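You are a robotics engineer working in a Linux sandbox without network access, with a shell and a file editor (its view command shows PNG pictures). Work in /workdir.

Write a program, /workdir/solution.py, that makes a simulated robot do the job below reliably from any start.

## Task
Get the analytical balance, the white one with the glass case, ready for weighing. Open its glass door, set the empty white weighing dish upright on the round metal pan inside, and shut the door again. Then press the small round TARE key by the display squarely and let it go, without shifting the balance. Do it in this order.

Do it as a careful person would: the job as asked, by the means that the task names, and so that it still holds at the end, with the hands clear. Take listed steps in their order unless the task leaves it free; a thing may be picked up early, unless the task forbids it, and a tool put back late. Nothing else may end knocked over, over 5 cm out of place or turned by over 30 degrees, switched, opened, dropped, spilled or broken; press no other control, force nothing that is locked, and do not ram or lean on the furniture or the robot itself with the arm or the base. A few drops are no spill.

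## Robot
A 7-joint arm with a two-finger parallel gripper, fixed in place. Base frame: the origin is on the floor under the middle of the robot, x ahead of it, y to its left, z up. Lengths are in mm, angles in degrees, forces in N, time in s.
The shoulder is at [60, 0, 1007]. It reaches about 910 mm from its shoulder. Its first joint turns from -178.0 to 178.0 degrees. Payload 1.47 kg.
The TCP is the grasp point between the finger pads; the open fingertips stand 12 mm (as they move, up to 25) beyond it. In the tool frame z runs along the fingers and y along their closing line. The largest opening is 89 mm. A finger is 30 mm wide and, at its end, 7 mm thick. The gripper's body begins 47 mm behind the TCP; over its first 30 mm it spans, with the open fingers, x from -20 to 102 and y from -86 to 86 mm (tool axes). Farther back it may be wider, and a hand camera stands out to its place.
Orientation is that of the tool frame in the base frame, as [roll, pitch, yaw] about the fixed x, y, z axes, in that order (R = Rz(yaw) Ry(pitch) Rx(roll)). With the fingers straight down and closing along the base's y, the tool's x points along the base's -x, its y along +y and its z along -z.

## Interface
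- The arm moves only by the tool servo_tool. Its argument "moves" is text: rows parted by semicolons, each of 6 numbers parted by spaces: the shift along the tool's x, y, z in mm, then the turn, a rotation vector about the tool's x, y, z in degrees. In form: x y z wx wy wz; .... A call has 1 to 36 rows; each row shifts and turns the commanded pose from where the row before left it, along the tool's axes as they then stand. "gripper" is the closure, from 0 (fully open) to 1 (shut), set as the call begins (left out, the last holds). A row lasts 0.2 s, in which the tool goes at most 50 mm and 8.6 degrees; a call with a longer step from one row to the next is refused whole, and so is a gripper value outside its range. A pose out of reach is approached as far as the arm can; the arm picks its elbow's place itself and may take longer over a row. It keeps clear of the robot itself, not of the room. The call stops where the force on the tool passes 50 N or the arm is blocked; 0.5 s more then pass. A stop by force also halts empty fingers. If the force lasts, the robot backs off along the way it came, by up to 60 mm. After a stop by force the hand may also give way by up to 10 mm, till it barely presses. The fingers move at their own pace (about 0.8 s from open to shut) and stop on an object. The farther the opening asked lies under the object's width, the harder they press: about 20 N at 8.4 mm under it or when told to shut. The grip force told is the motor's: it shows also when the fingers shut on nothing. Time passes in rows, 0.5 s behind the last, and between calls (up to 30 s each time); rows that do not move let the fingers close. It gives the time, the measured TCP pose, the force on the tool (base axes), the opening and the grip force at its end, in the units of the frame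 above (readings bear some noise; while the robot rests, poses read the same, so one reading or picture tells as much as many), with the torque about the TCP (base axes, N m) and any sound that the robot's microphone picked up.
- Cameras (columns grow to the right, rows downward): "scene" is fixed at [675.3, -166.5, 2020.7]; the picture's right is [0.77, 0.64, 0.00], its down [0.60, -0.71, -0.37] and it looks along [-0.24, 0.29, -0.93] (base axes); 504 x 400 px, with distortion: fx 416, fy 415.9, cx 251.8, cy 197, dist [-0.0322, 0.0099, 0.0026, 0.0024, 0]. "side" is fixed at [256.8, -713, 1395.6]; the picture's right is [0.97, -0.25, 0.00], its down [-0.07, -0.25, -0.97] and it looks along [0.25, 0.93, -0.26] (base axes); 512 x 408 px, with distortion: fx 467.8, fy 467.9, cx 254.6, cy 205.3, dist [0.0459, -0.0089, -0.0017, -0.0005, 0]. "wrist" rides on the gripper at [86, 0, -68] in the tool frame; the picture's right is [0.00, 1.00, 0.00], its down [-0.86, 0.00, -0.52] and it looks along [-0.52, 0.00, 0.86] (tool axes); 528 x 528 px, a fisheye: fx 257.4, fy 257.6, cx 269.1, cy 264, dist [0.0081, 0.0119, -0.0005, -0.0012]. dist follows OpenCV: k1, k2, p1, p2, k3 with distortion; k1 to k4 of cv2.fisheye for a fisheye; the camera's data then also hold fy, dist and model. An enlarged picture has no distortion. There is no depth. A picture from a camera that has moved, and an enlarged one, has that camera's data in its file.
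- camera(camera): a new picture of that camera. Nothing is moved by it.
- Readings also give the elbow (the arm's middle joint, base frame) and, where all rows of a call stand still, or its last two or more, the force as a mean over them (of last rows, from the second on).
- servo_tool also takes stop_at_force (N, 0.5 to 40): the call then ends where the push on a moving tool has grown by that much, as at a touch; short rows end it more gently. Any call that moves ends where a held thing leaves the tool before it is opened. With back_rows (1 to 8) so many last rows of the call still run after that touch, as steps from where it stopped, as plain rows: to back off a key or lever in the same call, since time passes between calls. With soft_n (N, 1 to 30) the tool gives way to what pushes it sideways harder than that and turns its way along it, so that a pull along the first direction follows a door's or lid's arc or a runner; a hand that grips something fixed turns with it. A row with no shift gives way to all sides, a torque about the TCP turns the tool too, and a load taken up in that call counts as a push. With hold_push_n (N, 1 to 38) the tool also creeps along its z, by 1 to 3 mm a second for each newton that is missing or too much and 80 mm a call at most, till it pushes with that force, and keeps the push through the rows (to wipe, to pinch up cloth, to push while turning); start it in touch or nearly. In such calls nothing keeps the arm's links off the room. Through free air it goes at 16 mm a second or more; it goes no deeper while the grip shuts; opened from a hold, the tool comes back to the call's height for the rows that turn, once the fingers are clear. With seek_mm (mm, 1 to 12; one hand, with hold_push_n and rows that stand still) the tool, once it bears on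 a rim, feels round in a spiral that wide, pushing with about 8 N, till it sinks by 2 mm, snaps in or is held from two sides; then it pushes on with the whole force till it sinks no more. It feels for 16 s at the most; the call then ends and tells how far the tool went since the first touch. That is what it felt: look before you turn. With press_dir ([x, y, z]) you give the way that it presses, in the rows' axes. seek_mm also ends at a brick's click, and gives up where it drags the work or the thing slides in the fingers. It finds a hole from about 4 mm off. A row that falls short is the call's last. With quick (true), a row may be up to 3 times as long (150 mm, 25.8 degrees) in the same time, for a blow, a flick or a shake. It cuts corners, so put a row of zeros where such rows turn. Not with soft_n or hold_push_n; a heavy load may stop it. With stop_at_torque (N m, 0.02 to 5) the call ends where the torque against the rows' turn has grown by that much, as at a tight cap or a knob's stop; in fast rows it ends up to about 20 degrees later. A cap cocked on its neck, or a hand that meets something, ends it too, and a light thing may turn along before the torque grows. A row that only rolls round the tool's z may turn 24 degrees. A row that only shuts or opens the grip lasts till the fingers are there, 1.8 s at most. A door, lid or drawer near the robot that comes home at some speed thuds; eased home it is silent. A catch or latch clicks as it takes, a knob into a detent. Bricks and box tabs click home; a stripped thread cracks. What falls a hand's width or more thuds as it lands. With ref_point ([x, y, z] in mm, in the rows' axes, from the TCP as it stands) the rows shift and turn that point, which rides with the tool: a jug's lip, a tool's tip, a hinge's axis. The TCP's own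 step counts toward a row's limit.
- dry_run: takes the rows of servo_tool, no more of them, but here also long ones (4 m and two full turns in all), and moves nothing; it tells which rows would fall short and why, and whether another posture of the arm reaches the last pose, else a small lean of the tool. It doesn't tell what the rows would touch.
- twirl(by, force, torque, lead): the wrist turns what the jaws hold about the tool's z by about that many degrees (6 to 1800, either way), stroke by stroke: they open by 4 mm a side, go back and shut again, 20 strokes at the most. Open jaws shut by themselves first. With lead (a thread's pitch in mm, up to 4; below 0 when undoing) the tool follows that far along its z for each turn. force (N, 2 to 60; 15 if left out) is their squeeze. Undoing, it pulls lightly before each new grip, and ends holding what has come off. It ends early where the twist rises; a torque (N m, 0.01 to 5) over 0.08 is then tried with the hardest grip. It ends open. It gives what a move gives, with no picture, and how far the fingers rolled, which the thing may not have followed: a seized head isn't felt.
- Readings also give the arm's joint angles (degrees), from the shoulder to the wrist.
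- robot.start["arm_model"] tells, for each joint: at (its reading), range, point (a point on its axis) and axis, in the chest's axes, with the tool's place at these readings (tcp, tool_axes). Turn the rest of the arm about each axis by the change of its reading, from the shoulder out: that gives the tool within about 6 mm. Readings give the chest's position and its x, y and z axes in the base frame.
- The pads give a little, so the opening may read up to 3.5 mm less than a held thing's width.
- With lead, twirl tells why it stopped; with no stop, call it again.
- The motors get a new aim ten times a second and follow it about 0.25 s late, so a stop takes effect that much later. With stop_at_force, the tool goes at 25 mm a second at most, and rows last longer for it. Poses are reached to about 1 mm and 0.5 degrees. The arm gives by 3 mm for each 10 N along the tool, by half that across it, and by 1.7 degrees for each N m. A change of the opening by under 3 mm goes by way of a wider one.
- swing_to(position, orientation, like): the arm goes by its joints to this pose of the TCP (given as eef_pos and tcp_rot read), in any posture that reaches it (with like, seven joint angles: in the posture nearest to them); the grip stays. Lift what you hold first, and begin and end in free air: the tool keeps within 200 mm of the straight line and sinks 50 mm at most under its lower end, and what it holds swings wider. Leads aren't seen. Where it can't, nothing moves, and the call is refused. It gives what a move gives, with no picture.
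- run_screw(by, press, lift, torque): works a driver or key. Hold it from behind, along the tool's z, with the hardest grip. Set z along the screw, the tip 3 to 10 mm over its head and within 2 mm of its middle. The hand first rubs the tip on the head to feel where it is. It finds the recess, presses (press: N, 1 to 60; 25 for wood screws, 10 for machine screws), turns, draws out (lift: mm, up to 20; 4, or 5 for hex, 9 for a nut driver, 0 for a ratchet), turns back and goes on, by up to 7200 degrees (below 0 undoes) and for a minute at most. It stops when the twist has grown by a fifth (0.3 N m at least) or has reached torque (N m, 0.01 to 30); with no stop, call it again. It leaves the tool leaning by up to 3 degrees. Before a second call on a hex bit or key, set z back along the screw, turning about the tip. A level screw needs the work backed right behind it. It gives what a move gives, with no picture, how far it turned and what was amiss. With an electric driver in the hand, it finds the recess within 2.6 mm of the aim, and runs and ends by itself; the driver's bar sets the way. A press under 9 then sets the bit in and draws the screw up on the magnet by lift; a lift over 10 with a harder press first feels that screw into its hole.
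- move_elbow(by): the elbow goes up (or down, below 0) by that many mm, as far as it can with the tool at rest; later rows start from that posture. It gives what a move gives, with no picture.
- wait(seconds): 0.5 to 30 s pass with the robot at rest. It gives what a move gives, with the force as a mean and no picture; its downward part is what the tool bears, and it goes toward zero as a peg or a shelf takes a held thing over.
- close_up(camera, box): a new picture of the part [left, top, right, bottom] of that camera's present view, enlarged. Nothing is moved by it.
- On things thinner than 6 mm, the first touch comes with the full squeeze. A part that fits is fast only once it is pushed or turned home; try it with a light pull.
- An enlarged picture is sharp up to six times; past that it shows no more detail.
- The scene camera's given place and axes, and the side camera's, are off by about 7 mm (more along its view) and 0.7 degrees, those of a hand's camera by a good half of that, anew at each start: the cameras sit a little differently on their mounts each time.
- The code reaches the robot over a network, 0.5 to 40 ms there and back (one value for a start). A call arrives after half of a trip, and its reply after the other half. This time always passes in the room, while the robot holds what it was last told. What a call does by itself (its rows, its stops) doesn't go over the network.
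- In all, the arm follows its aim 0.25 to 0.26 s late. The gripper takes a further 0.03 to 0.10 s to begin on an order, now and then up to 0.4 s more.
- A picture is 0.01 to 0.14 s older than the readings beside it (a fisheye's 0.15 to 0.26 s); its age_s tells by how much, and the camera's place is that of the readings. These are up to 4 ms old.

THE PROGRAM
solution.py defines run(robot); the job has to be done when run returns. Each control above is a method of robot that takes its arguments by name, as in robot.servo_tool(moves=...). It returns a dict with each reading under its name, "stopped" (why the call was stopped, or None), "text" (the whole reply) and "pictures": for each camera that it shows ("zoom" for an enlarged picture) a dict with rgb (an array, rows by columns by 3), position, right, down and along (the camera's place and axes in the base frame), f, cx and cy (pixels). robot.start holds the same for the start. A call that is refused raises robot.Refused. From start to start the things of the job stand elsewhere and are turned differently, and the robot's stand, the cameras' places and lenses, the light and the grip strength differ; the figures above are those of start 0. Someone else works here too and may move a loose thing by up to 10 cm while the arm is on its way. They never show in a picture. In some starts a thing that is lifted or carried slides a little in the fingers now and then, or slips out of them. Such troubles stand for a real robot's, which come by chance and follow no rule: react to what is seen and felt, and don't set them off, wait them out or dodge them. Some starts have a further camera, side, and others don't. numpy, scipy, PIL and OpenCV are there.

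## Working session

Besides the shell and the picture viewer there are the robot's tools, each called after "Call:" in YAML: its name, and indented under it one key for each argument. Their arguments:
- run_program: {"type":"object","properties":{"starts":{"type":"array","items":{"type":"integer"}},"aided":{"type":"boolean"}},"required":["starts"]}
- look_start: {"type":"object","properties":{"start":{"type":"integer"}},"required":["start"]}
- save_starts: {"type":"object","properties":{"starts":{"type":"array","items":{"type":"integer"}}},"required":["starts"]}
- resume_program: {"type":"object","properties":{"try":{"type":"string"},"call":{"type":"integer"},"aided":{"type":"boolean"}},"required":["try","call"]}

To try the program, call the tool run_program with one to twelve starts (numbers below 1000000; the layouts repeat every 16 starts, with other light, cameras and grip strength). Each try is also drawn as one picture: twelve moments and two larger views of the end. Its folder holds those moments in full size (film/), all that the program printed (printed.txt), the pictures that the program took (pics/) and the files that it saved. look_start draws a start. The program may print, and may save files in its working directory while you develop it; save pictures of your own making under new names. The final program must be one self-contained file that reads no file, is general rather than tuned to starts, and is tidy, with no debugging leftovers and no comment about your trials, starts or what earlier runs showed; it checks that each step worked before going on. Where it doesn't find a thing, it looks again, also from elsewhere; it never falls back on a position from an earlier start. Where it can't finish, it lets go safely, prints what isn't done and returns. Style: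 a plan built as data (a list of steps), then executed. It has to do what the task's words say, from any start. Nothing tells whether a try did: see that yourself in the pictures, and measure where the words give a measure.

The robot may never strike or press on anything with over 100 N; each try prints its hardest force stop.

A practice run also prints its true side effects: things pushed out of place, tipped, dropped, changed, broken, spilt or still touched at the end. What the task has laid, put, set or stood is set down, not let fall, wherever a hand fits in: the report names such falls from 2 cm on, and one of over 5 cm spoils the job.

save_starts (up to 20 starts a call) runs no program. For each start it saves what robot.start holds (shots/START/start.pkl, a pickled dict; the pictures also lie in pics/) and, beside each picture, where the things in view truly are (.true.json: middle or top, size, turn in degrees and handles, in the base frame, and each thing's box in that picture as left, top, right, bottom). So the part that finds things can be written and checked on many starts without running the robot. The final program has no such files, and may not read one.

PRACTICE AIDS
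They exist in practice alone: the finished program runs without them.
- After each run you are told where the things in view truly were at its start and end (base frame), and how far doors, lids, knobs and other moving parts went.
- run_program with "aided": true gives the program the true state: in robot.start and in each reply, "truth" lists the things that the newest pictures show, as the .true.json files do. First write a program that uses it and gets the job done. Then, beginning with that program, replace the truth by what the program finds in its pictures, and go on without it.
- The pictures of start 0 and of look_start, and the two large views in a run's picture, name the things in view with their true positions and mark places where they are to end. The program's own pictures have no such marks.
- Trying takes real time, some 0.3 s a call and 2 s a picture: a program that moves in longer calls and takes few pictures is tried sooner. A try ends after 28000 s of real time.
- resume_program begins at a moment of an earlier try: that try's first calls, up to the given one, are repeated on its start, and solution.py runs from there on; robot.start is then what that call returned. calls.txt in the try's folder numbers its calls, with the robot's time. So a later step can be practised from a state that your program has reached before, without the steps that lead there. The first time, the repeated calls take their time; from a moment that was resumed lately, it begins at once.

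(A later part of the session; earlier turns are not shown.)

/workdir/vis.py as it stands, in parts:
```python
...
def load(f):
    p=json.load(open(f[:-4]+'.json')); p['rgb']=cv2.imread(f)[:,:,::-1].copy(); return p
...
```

View /workdir/my/m.png

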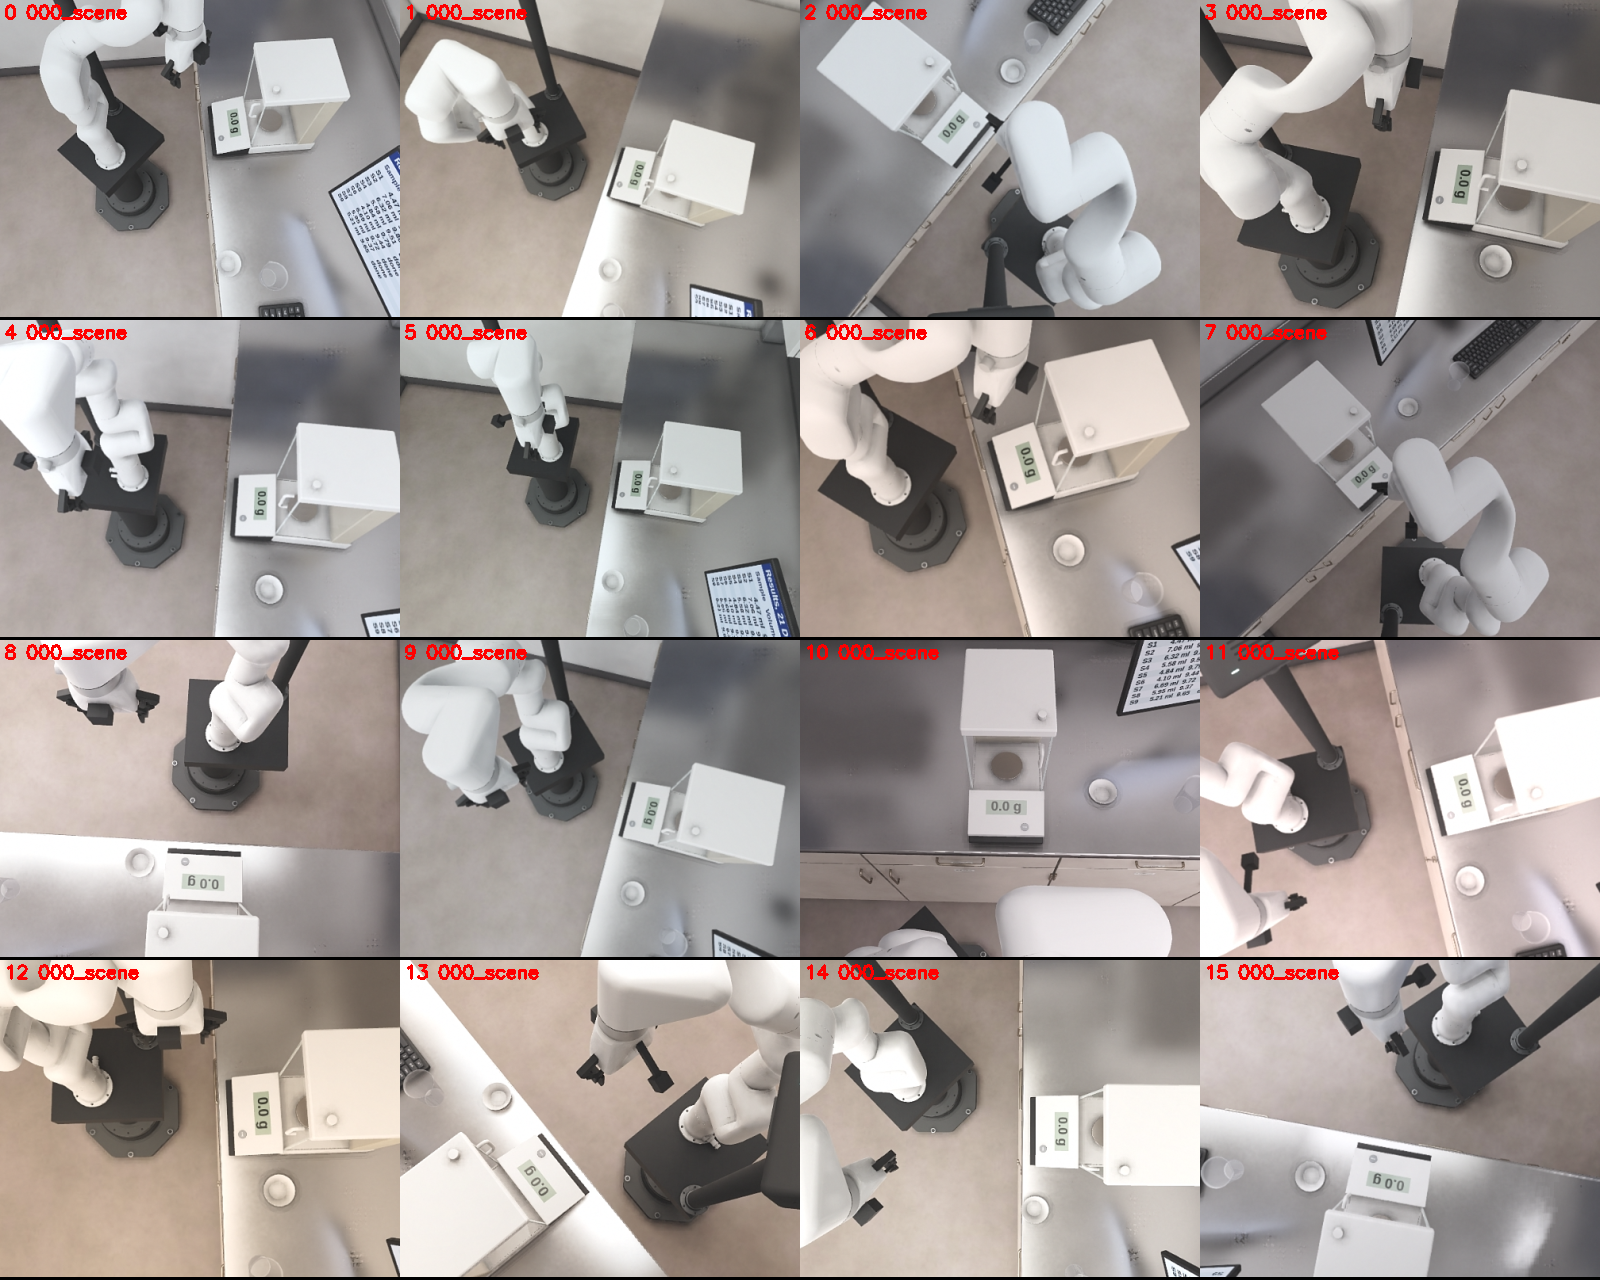

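View /workdir/my/m2.png

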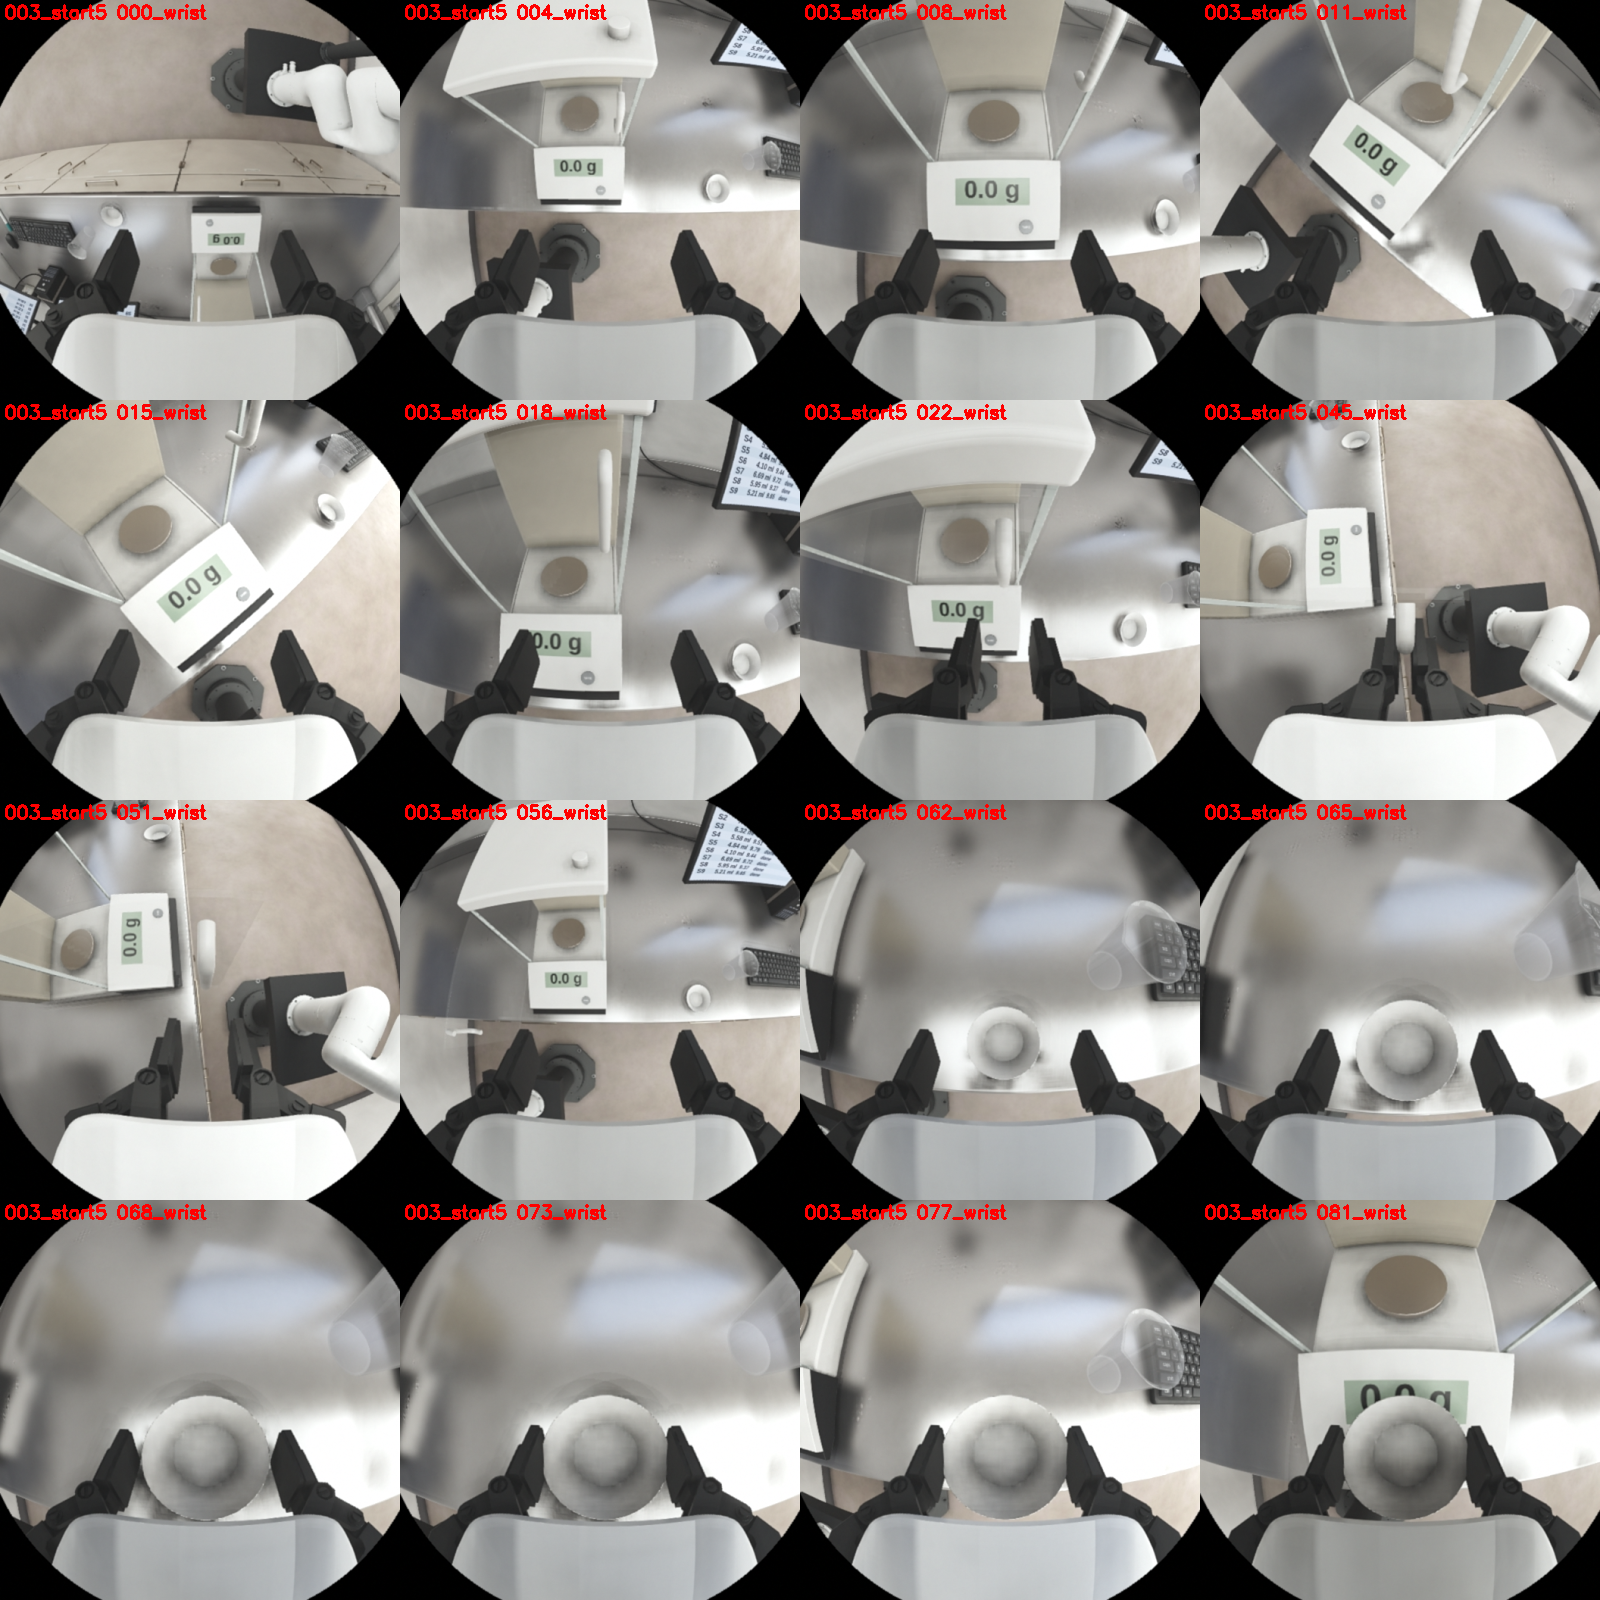

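```bash
cd /workdir; cut -c1-230 runs/003_start5/printed.txt | head -75; python3 -c "
import pickle,numpy as np
for s in range(0,32):
    st=pickle.load(open(f'shots/{s}/start.pkl','rb')); print(s,st['eef_pos'],st['tcp_rot'],st['joint angles'],st['chest position'],list(st['pictures']))
print(st['arm_model']['range']); print({k:v for k,v in st['pictures']['wrist'].items() if k!='rgb'}); print(st.keys())
"
```

```text
view t 4.0 pos [-229.8  -60.3 1290.1] F [-0.1  0.2  0. ] M [-0.01, 0.0, 0.02] open 88.8 0.1 q [-11.9, -21.8, -26.5, 91.6, 8.8, 84.4, -38.1] stop None
v2 t 6.5 pos [-219.6  -19.1 1130.8] F [0.7 0.4 0.4] M [0.03, -0.01, 0.0] open 88.8 0.0 q [-13.7, -44.5, -23.9, 142.1, 12.9, 42.4, -43.1] stop None
v3 t 9.3 pos [-200.3 -121.  1131. ] F [ 0.2 -0.6 -1.1] M [0.03, 0.03, 0.0] open 88.8 0.0 q [40.3, -17.3, -88.9, 97.1, 22.9, 83.2, -91.8] stop None
v4 t 13.4 pos [-198.9   40.7 1127.2] F [0.6 0.5 0. ] M [-0.01, -0.01, -0.02] open 88.8 0.1 q [-37.1, -46.0, 14.6, 144.2, -0.8, 42.0, 17.5] stop None
v5 t 16.4 pos [-190.3  -75.5 1149.5] F [0.8 0.  0.1] M [0.01, 0.02, 0.04] open 88.8 0.0 q [6.6, -46.5, -44.4, 140.7, 11.0, 26.3, -49.8] stop None
pre t 18.8 pos [-160.7  -77.  1193.6] F [ 0.1 -0.9 -0.1] M [-0.01, 0.01, 0.01] open 32.3 0.0 q [5.4, -23.9, -38.9, 110.0, 5.5, 59.8, -36.7] stop None
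at t 22.0 pos [-122.2  -74.2 1192.9] F [-0.5  0.6  0.2] M [0.03, 0.02, 0.01] open 32.3 0.0 q [8.0, -17.3, -40.3, 105.9, 9.2, 58.1, -36.6] stop None
shut t 24.6 pos [-122.3  -74.9 1192.8] F [-0.1 -1.6  0. ] M [-0.02, 0.06, -0.02] open 8.0 26.1 q [8.0, -17.3, -40.4, 105.9, 9.2, 58.0, -36.7] stop None
door2 t 26.6 pos [-127.2  -73.7 1192.8] F [ 0.7 -3.4  0.9] M [-0.08, 0.03, -0.12] open 8.0 26.0 q [6.5, -18.9, -38.3, 107.6, 6.9, 56.8, -33.3] stop None
door5 t 27.5 pos [-135.9  -71.5 1192.8] F [ 0.5 -2.8  0.7] M [0.01, -0.01, -0.18] open 8.0 26.1 q [4.4, -21.2, -35.6, 110.1, 3.9, 55.5, -28.8] stop None
door10 t 28.4 pos [-151.4  -66.4 1192.8] F [-0.7 -2.3  1.7] M [-0.11, -0.12, -0.1] open 8.0 26.0 q [0.7, -24.7, -31.3, 113.9, -0.3, 54.3, -21.5] stop None
door20 t 29.7 pos [-178.6  -53.2 1192.9] F [-0.6 -1.1  2.6] M [-0.12, -0.07, -0.03] open 8.0 25.5 q [-6.5, -30.7, -22.8, 120.3, -7.3, 53.2, -7.2] stop None
door35 t 31.5 pos [-214.6  -24.6 1192.9] F [-2.1 -3.3  2.4] M [0.02, -0.14, -0.07] open 8.0 25.9 q [-15.9, -37.8, -10.7, 126.6, -14.2, 56.3, 13.2] stop None
door50 t 33.2 pos [-242.    12.2 1192.6] F [-1.3 -2.3  4.5] M [0.01, 0.0, -0.13] open 8.0 25.8 q [-22.9, -43.2, 0.8, 129.4, -17.1, 62.9, 31.8] stop None
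door65 t 34.9 pos [-258.4   55.4 1192.7] F [-0.4 -0.8  3.7] M [-0.06, -0.02, -0.13] open 8.0 25.8 q [-28.4, -45.1, 12.5, 127.8, -17.3, 72.6, 49.5] stop None
door80 t 36.7 pos [-263.2  100.7 1192.9] F [1.7 0.  1.9] M [-0.02, -0.01, 0.0] open 8.0 26.2 q [-33.9, -43.1, 23.9, 122.0, -15.8, 83.6, 66.0] stop None
door90 t 38.1 pos [-259.6  130.7 1192.7] F [ 0.6 -0.8  1.4] M [0.02, 0.03, -0.1] open 8.0 25.9 q [-38.6, -39.4, 31.8, 115.7, -14.5, 91.6, 77.1] stop None
door96 t 39.0 pos [-255.3  147.3 1192.9] F [-0.9 -0.5  0.5] M [0.01, 0.04, -0.06] open 8.0 25.6 q [-41.9, -36.5, 36.9, 111.4, -14.0, 96.3, 84.0] stop None
{'name': 'analytical balance door', 'centre': [433.0, -95.0, 1118.0], 'handles': [[363.0, -65.0, 1185.0]], 'moves': 'turns', 'axis': [0.0, 0.0, -1.0], 'pivot': [531.0, -104.0, 0.0], 'now': 96.3, 'shut_open': [0.0, 100.0]}
open t 41.7 pos [-255.7  148.6 1192.8] F [0.2 0.  0.2] M [-0.01, -0.01, 0.02] open 31.6 0.0 q [-41.9, -36.6, 37.0, 111.3, -13.9, 96.4, 84.1] stop None
back t 42.6 pos [-251.1  183.8 1192.2] F [0.3 0.9 0.2] M [0.04, -0.01, -0.02] open 31.6 0.0 q [-42.1, -35.6, 41.6, 108.3, -12.4, 99.4, 87.8] stop None
{'name': 'analytical balance door', 'centre': [433.0, -94.0, 1118.0], 'handles': [[363.0, -65.0, 1185.0]], 'moves': 'turns', 'axis': [0.0, 0.0, -1.0], 'pivot': [531.0, -104.0, 0.0], 'now': 96.4, 'shut_open': [0.0, 100.0]}
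up t 47.8 pos [-259.7  -99.1 1330.8] F [0.2 0.2 0.6] M [0.04, 0.0, 0.01] open 88.2 0.1 q [1.5, -25.6, -40.8, 86.1, 7.6, 84.1, -39.7] stop None
{'name': 'analytical balance door', 'centre': [433.0, -94.0, 1118.0], 'handles': [[363.0, -65.0, 1185.0]], 'moves': 'turns', 'axis': [0.0, 0.0, -1.0], 'pivot': [531.0, -104.0, 0.0], 'now': 96.4, 'shut_open': [0.0, 100.0]}
side t 51.4 pos [-197.5 -369.6 1200.3] F [1.  0.5 0.3] M [-0.04, 0.03, -0.02] open 88.2 0.0 q [-63.0, 50.4, -48.9, 17.8, 78.8, 103.9, -64.5] stop None
above t 53.3 pos [-170.9 -371.8 1020.6] F [-1.1  0.   0.9] M [-0.01, 0.03, 0.01] open 88.2 0.0 q [-31.7, 42.6, -56.0, 73.1, 73.3, 80.3, -91.3] stop None
above t 55.3 pos [-170.4 -368.5  959.2] F [-0.7  0.2 -0.3] M [-0.01, 0.0, 0.0] open 88.2 0.1 q [-29.7, 45.1, -55.1, 79.6, 76.6, 75.8, -97.2] stop None
down t 58.3 pos [-169.8 -370.   927.3] F [ 0.  -0.8  0.9] M [0.02, 0.0, -0.02] open 88.2 0.1 q [-30.2, 46.9, -53.2, 81.1, 78.2, 73.4, -99.6] stop None
grip t 60.9 pos [-169.8 -370.   927.9] F [0.  0.1 0.1] M [-0.03, -0.02, -0.02] open 77.9 22.8 q [-30.2, 46.9, -53.2, 81.1, 78.2, 73.4, -99.6] stop None
lift t 63.7 pos [-168.6 -369.6 1029. ] F [0.3 0.5 0.5] M [-0.01, -0.02, 0.02] open 77.9 22.8 q [-31.5, 42.7, -56.8, 71.7, 72.8, 81.4, -90.4] stop None
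{'name': 'weighing dish', 'centre': [452.0, -569.0, 1013.0], 'size': [80.0, 76.0, 24.0], 'yaw': -29.0, 'tilt': 0, 'foot_top_z': [1001.0, 1025.0]}
front t 68.6 pos [-170.8    1.7 1028.8] F [ 0.2  0.1 -0.1] M [-0.02, -0.01, 0.03] open 77.9 23.4 q [-1.8, -33.5, -29.4, 148.4, 6.4, 28.2, -36.3] stop None
in t 77.0 pos [-5.0000e-01 -5.6000e+00  1.0321e+03] F [-0.4  0.6  0.1] M [0.02, 0.01, -0.01] open 77.9 22.8 q [15.1, 2.0, -37.7, 118.5, 32.6, 27.5, -46.6] stop None
    >> the wrist leant on something, up to 12 N
lower t 79.9 pos [-1.0000e+00 -4.3000e+00  1.0074e+03] F [-0.6  0.4 -0.4] M [-0.02, -0.01, -0.02] open 77.9 22.1 q [14.6, 3.8, -36.7, 120.6, 38.7, 24.6, -52.0] stop None
    >> the wrist leant on something, up to 26 N
touch t 84.2 pos [ 3.0000e-01 -1.0000e-01  1.0016e+03] F [ 0.2  0.6 -0.3] M [-0.02, 0.03, 0.02] open 77.9 23.2 q [14.6, 4.5, -36.3, 120.6, 39.6, 24.5, -53.0] stop None
    >> the forearm leant on something, up to 23 N
    >> hardest press of base, trunk or arm so far: 34 N
{'name': 'weighing dish', 'centre': [620.0, -200.0, 986.0], 'size': [80.0, 76.0, 24.0], 'yaw': -29.0, 'tilt': 0, 'foot_top_z': [974.0, 998.0]}
open t 86.6 pos [2.000e-01 2.300e+00 9.986e+02] F [-0.1  0.8  0.1] M [-0.02, -0.02, 0.01] open 88.6 0.0 q [14.7, 4.6, -36.1, 120.9, 39.4, 24.2, -52.7] stop None
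    >> the wrist leant on something, up to 28 N
    >> hardest press of base, trunk or arm so far: 34 N
up t 88.3 pos [   2.5    4.9 1032.7] F [ 0.4 -0.2 -0.4] M [0.02, 0.02, -0.01] open 88.6 0.0 q [15.1, 1.6, -36.6, 118.8, 31.6, 27.3, -45.7] stop None
    >> the forearm leant on something, up to 12 N
    >> hardest press of base, trunk or arm so far: 34 N
out t 91.7 pos [-1.7120e+02 -9.0000e-01  1.0604e+03] F [-0.3  0.3 -0.7] M [0.01, -0.03, -0.06] open 88.6 0.1 q [-0.2, -35.3, -30.3, 143.8, 2.8, 34.3, -32.9] stop None
    >> hardest press of base, trunk or arm so far: 34 N
{'name': 'weighing dish', 'centre': [620.0, -199.0, 986.0], 'size': [80.0, 76.0, 24.0], 'yaw': -30.0, 'tilt': 0, 'foot_top_z': [974.0, 998.0]}
up t 98.1 pos [-251.3  184.1 1330.4] F [0.8 0.6 0.7] M [0.0, 0.01, -0.02] open 31.7 0.0 q [-44.1, -15.9, 50.6, 70.7, -26.9, 123.3, 86.4] stop None
    >> hardest press of base, trunk or arm so far: 34 N
pre t 99.4 pos [-253.   185.2 1191. ] F [-0.4  0.2 -0.1] M [-0.03, 0.0, 0.04] open 31.7 0.0 q [-34.6, -32.1, 38.2, 108.1, -15.8, 101.2, 92.1] stop None
    >> hardest press of base, trunk or arm so far: 34 N
at t 102.6 pos [-254.5  147.3 1192.2] F [ 0.2 -0.2 -0.6] M [0.0, -0.02, 0.02] open 31.7 0.1 q [-34.4, -33.3, 33.3, 111.2, -17.7, 97.4, 87.8] stop None
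    >> hardest press of base, trunk or arm so far: 34 N
shut t 104.1 pos [-255.4  147.6 1192.3] F [-2.1  0.3  0. ] M [0.02, 0.07, 0.0] open 8.1 25.9 q [-34.4, -33.4, 33.3, 111.2, -17.7, 97.6, 87.8] stop None
    >> hardest press of base, trunk or arm so far: 34 N
door50 t 108.2 pos [-235.7   14.  1192.1] F [3.9 4.1 0. ] M [-0.01, 0.02, 0.15] open 8.1 25.8 q [-16.5, -42.5, -2.8, 128.9, -21.0, 63.5, 34.9] stop None
    >> hardest press of base, trunk or arm so far: 34 N
door10 t 112.1 pos [-145.9  -58.6 1192.2] F [ 3.3 11.  -0.5] M [0.26, 0.0, 0.18] open 8.1 25.3 q [7.9, -26.3, -35.7, 113.8, -4.0, 54.4, -18.9] stop None
    >> hardest press of base, trunk or arm so far: 34 N
door5 t 113.0 pos [-132.6  -63.1 1192. ] F [1.3 9.3 0.1] M [0.29, -0.01, 0.13] open 8.1 26.3 q [11.9, -23.4, -40.4, 110.4, 0.1, 55.5, -26.2] stop None
    >> hardest press of base, trunk or arm so far: 34 N
door3 t 113.9 pos [-126.7  -64.6 1192.4] F [ 2.3 11.2 -0.4] M [0.17, 0.02, 0.18] open 8.1 26.4 q [13.7, -21.7, -42.6, 108.4, 2.2, 56.7, -29.5] stop None
    >> hardest press of base, trunk or arm so far: 34 N
door2 t 114.8 pos [-123.   -65.3 1192. ] F [ 2.8 10.4  0.3] M [0.26, -0.03, 0.14] open 8.1 26.3 q [14.5, -21.0, -43.5, 107.7, 3.0, 56.7, -30.8] stop None
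    >> heard: click
    >> hardest press of base, trunk or arm so far: 34 N
door1 t 115.8 pos [-121.6  -65.5 1192.2] F [-2.2 11.9 -0.1] M [0.25, 0.02, 0.05] open 8.1 26.1 q [15.1, -20.5, -44.2, 107.2, 3.8, 57.1, -31.9] stop None
    >> hardest press of base, trunk or arm so far: 34 N
door0 t 116.7 pos [-121.4  -67.  1192.3] F [-8.4 13.2 -0.5] M [0.28, 0.08, -0.06] open 8.1 25.5 q [15.9, -19.9, -45.4, 106.3, 4.8, 57.9, -33.7] stop None
    >> hardest press of base, trunk or arm so far: 34 N
door0 t 117.7 pos [-121.4  -68.  1192.2] F [-12.8  13.3   0.3] M [0.17, 0.14, 0.07] open 8.1 26.0 q [16.0, -19.6, -45.7, 106.0, 4.9, 58.2, -34.0] stop None
    >> hardest press of base, trunk or arm so far: 34 N
open t 120.0 pos [-121.9  -67.9 1192.6] F [-1.8  0.9 -0.1] M [-0.02, -0.02, -0.02] open 31.2 0.0 q [15.8, -19.9, -45.5, 106.1, 4.7, 58.2, -33.8] stop None
0 [323.3, 221.0, 1323.3] [180.0, 0.0, 180.0] [40.3, -2.2, -0.2, 55.1, 0.0, 127.1, -139.9] [0.1, 0.2, 1007.0] ['scene', 'wrist', 'side']
1 [319.5, -21.1, 1323.4] [180.0, 0.1, 179.9] [102.3, -40.5, -33.5, 65.9, -37.3, 143.5, -135.9] [-0.1, 0.1, 1006.9] ['scene', 'wrist', 'side']
2 [193.7, 340.1, 1323.3] [-180.0, 0.0, -180.0] [61.9, 3.3, 7.4, 48.3, -0.5, 128.4, -111.1] [-0.0, 0.0, 1007.0] ['scene', 'wrist', 'side']
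3 [309.5, 84.0, 1323.7] [-180.0, 0.0, 180.0] [72.6, -22.8, -29.0, 69.9, -14.0, 129.4, -143.4] [0.0, 0.0, 1007.1] ['scene', 'wrist', 'side']
4 [132.0, -292.0, 1323.7] [180.0, 0.0, -180.0] [-71.7, -11.1, -3.3, 64.7, -0.8, 126.4, 104.7] [0.1, 0.1, 1007.1] ['scene', 'wrist', 'side']
5 [182.6, -263.1, 1323.6] [-180.0, 0.0, -180.0] [-63.2, -13.0, -1.2, 66.5, -0.4, 126.5, 115.4] [-0.0, -0.2, 1007.0] ['scene', 'wrist', 'side']
6 [352.6, 170.1, 1323.5] [180.0, 0.0, -180.0] [30.0, -3.4, 0.2, 56.4, 0.0, 126.9, -149.8] [0.1, -0.1, 1007.2] ['scene', 'wrist', 'side']
7 [295.3, 123.6, 1323.5] [-180.0, 0.1, -180.0] [69.0, -20.1, -23.5, 70.0, -10.1, 128.1, -139.5] [0.0, -0.1, 1007.1] ['scene', 'wrist', 'side']
8 [224.1, -228.9, 1323.4] [-180.0, 0.0, -180.0] [-48.5, -14.6, -3.9, 67.9, -1.2, 126.7, 127.0] [-0.0, 0.0, 1007.0] ['scene', 'wrist', 'side']
9 [290.1, -135.7, 1323.7] [-180.0, 0.0, -180.0] [-37.2, -17.1, 4.1, 70.1, 1.5, 127.0, 147.6] [-0.1, -0.0, 1007.0] ['scene', 'wrist', 'side']
10 [284.4, -147.7, 1323.8] [180.0, 0.0, -180.0] [-33.2, -16.8, -0.1, 69.9, 0.0, 127.0, 146.7] [0.1, -0.0, 1006.8] ['scene', 'wrist', 'side']
11 [322.4, 50.4, 1229.5] [179.9, 0.1, 180.0] [55.0, -35.6, -22.6, 99.9, -14.0, 112.9, -149.2] [0.1, 0.0, 1006.9] ['scene', 'wrist', 'side']
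12 [120.8, 296.8, 1323.7] [180.0, 0.0, -180.0] [76.9, -10.6, 1.1, 64.2, 0.3, 126.5, -101.8] [0.1, 0.0, 1007.1] ['scene', 'wrist', 'side']
13 [209.5, 242.3, 1323.3] [-179.9, 0.2, -179.9] [62.8, -14.2, -2.9, 67.6, -1.1, 126.5, -120.7] [0.1, -0.0, 1006.9] ['scene', 'wrist', 'side']
14 [299.8, -112.3, 1323.5] [-180.0, 0.0, -180.0] [-38.0, -17.7, 7.7, 70.4, 3.0, 127.1, 151.2] [0.0, -0.1, 1007.0] ['scene', 'wrist', 'side']
15 [320.2, 15.5, 1323.7] [180.0, 0.0, 179.9] [86.7, -31.5, -35.7, 68.7, -25.5, 134.9, -143.4] [-0.0, 0.0, 1007.0] ['scene', 'wrist', 'side']
16 [230.5, 222.9, 1323.6] [180.0, 0.0, 180.0] [47.2, -14.8, 3.5, 68.1, 1.1, 126.7, -128.7] [0.0, 0.1, 1007.1] ['scene', 'wrist', 'side']
17 [314.7, 60.2, 1323.8] [-180.0, 0.1, -180.0] [80.1, -26.1, -32.9, 69.6, -18.6, 131.2, -142.6] [-0.1, 0.0, 1006.9] ['scene', 'wrist', 'side']
18 [192.7, 340.8, 1323.2] [180.0, 0.0, 180.0] [65.9, 3.4, 3.2, 48.1, -0.2, 128.5, -111.1] [0.1, -0.2, 1007.0] ['scene', 'wrist', 'side']
19 [225.7, 227.1, 1323.2] [179.9, 0.0, -180.0] [51.9, -14.8, 1.3, 68.2, 0.5, 126.5, -126.6] [0.0, -0.1, 1007.2] ['scene', 'wrist', 'side']
20 [293.6, -128.1, 1323.7] [-180.0, 0.0, 180.0] [-37.8, -17.3, 5.5, 70.2, 2.0, 127.0, 148.7] [-0.2, 0.0, 1007.0] ['scene', 'wrist', 'side']
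21 [183.8, -262.3, 1323.7] [-180.0, 0.0, -180.0] [-63.0, -13.0, -1.2, 66.5, -0.4, 126.5, 115.6] [0.0, -0.0, 1007.0] ['scene', 'wrist', 'side']
22 [203.9, 247.2, 1323.6] [-180.0, 0.0, 180.0] [56.9, -13.9, 1.9, 67.3, 0.6, 126.5, -120.9] [0.0, -0.1, 1007.0] ['scene', 'wrist', 'side']
23 [304.5, -99.4, 1323.8] [-180.0, 0.0, 180.0] [-40.7, -18.1, 11.1, 70.4, 4.3, 127.3, 152.4] [0.1, 0.1, 1007.0] ['scene', 'wrist', 'side']
24 [306.2, -94.7, 1323.7] [179.9, 0.0, 180.0] [-41.4, -18.3, 12.0, 70.6, 4.8, 127.3, 152.9] [-0.1, -0.0, 1007.0] ['scene', 'wrist', 'side']
25 [229.0, 223.7, 1323.5] [180.0, 0.0, -180.0] [51.5, -14.8, 0.9, 68.2, 0.3, 126.6, -127.4] [-0.1, -0.0, 1006.8] ['scene', 'wrist', 'side']
26 [202.9, 247.9, 1323.3] [-180.0, 0.0, -180.0] [59.1, -13.8, 0.6, 67.2, 0.2, 126.6, -120.1] [-0.1, 0.1, 1007.1] ['scene', 'wrist', 'side']
27 [192.8, 340.8, 1323.5] [-180.0, 0.0, -179.9] [72.3, 3.4, -4.0, 48.2, 0.3, 128.4, -111.6] [0.0, 0.0, 1007.1] ['scene', 'wrist', 'side']
28 [325.8, 24.0, 1229.5] [180.0, 0.0, 180.0] [63.4, -39.5, -27.8, 99.2, -19.2, 115.5, -147.3] [0.2, -0.0, 1007.0] ['scene', 'wrist', 'side']
29 [293.0, 129.0, 1323.6] [180.0, 0.0, -180.0] [69.2, -19.9, -23.1, 69.9, -9.8, 128.1, -138.7] [-0.0, -0.0, 1007.1] ['scene', 'wrist', 'side']
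30 [178.6, 348.4, 1323.4] [180.0, 0.0, 180.0] [71.7, 4.1, -0.6, 47.2, 0.0, 128.7, -108.8] [0.1, 0.1, 1007.0] ['scene', 'wrist', 'side']
31 [240.2, 212.2, 1323.4] [180.0, 0.0, 179.9] [40.9, -15.2, 5.7, 68.4, 1.8, 126.7, -132.5] [0.0, -0.0, 1007.0] ['scene', 'wrist', 'side']
[[-175.0, 175.0], [-116.0, 118.0], [-175.0, 175.0], [-3.0, 181.0], [-175.0, 175.0], [-95.0, 178.0], [-175.0, 175.0]]
{'position': array([ 154.4,  213.2, 1392.6]), 'right': array([ 2.e-04,  1.e+00, -2.e-04]), 'down': array([ 0.8566, -0.    ,  0.516 ]), 'along': array([ 5.160e-01, -2.000e-04, -8.566e-01]), 'f': 257.4, 'cx': 269.1, 'cy': 264.0, 'fy': 257.6, 'dist': array([ 0.0081,  0.0119, -0.0005, -0.0012]), 'model': 'fisheye', 'age_s': 0.188}
dict_keys(['stopped', 'text', 't', 'eef_pos', 'tcp_rot', 'force', 'moment', 'opening', 'gripper_force', 'joint angles', 'elbow', 'chest position', 'chest axes', 'pictures', 'arm_model'])
```

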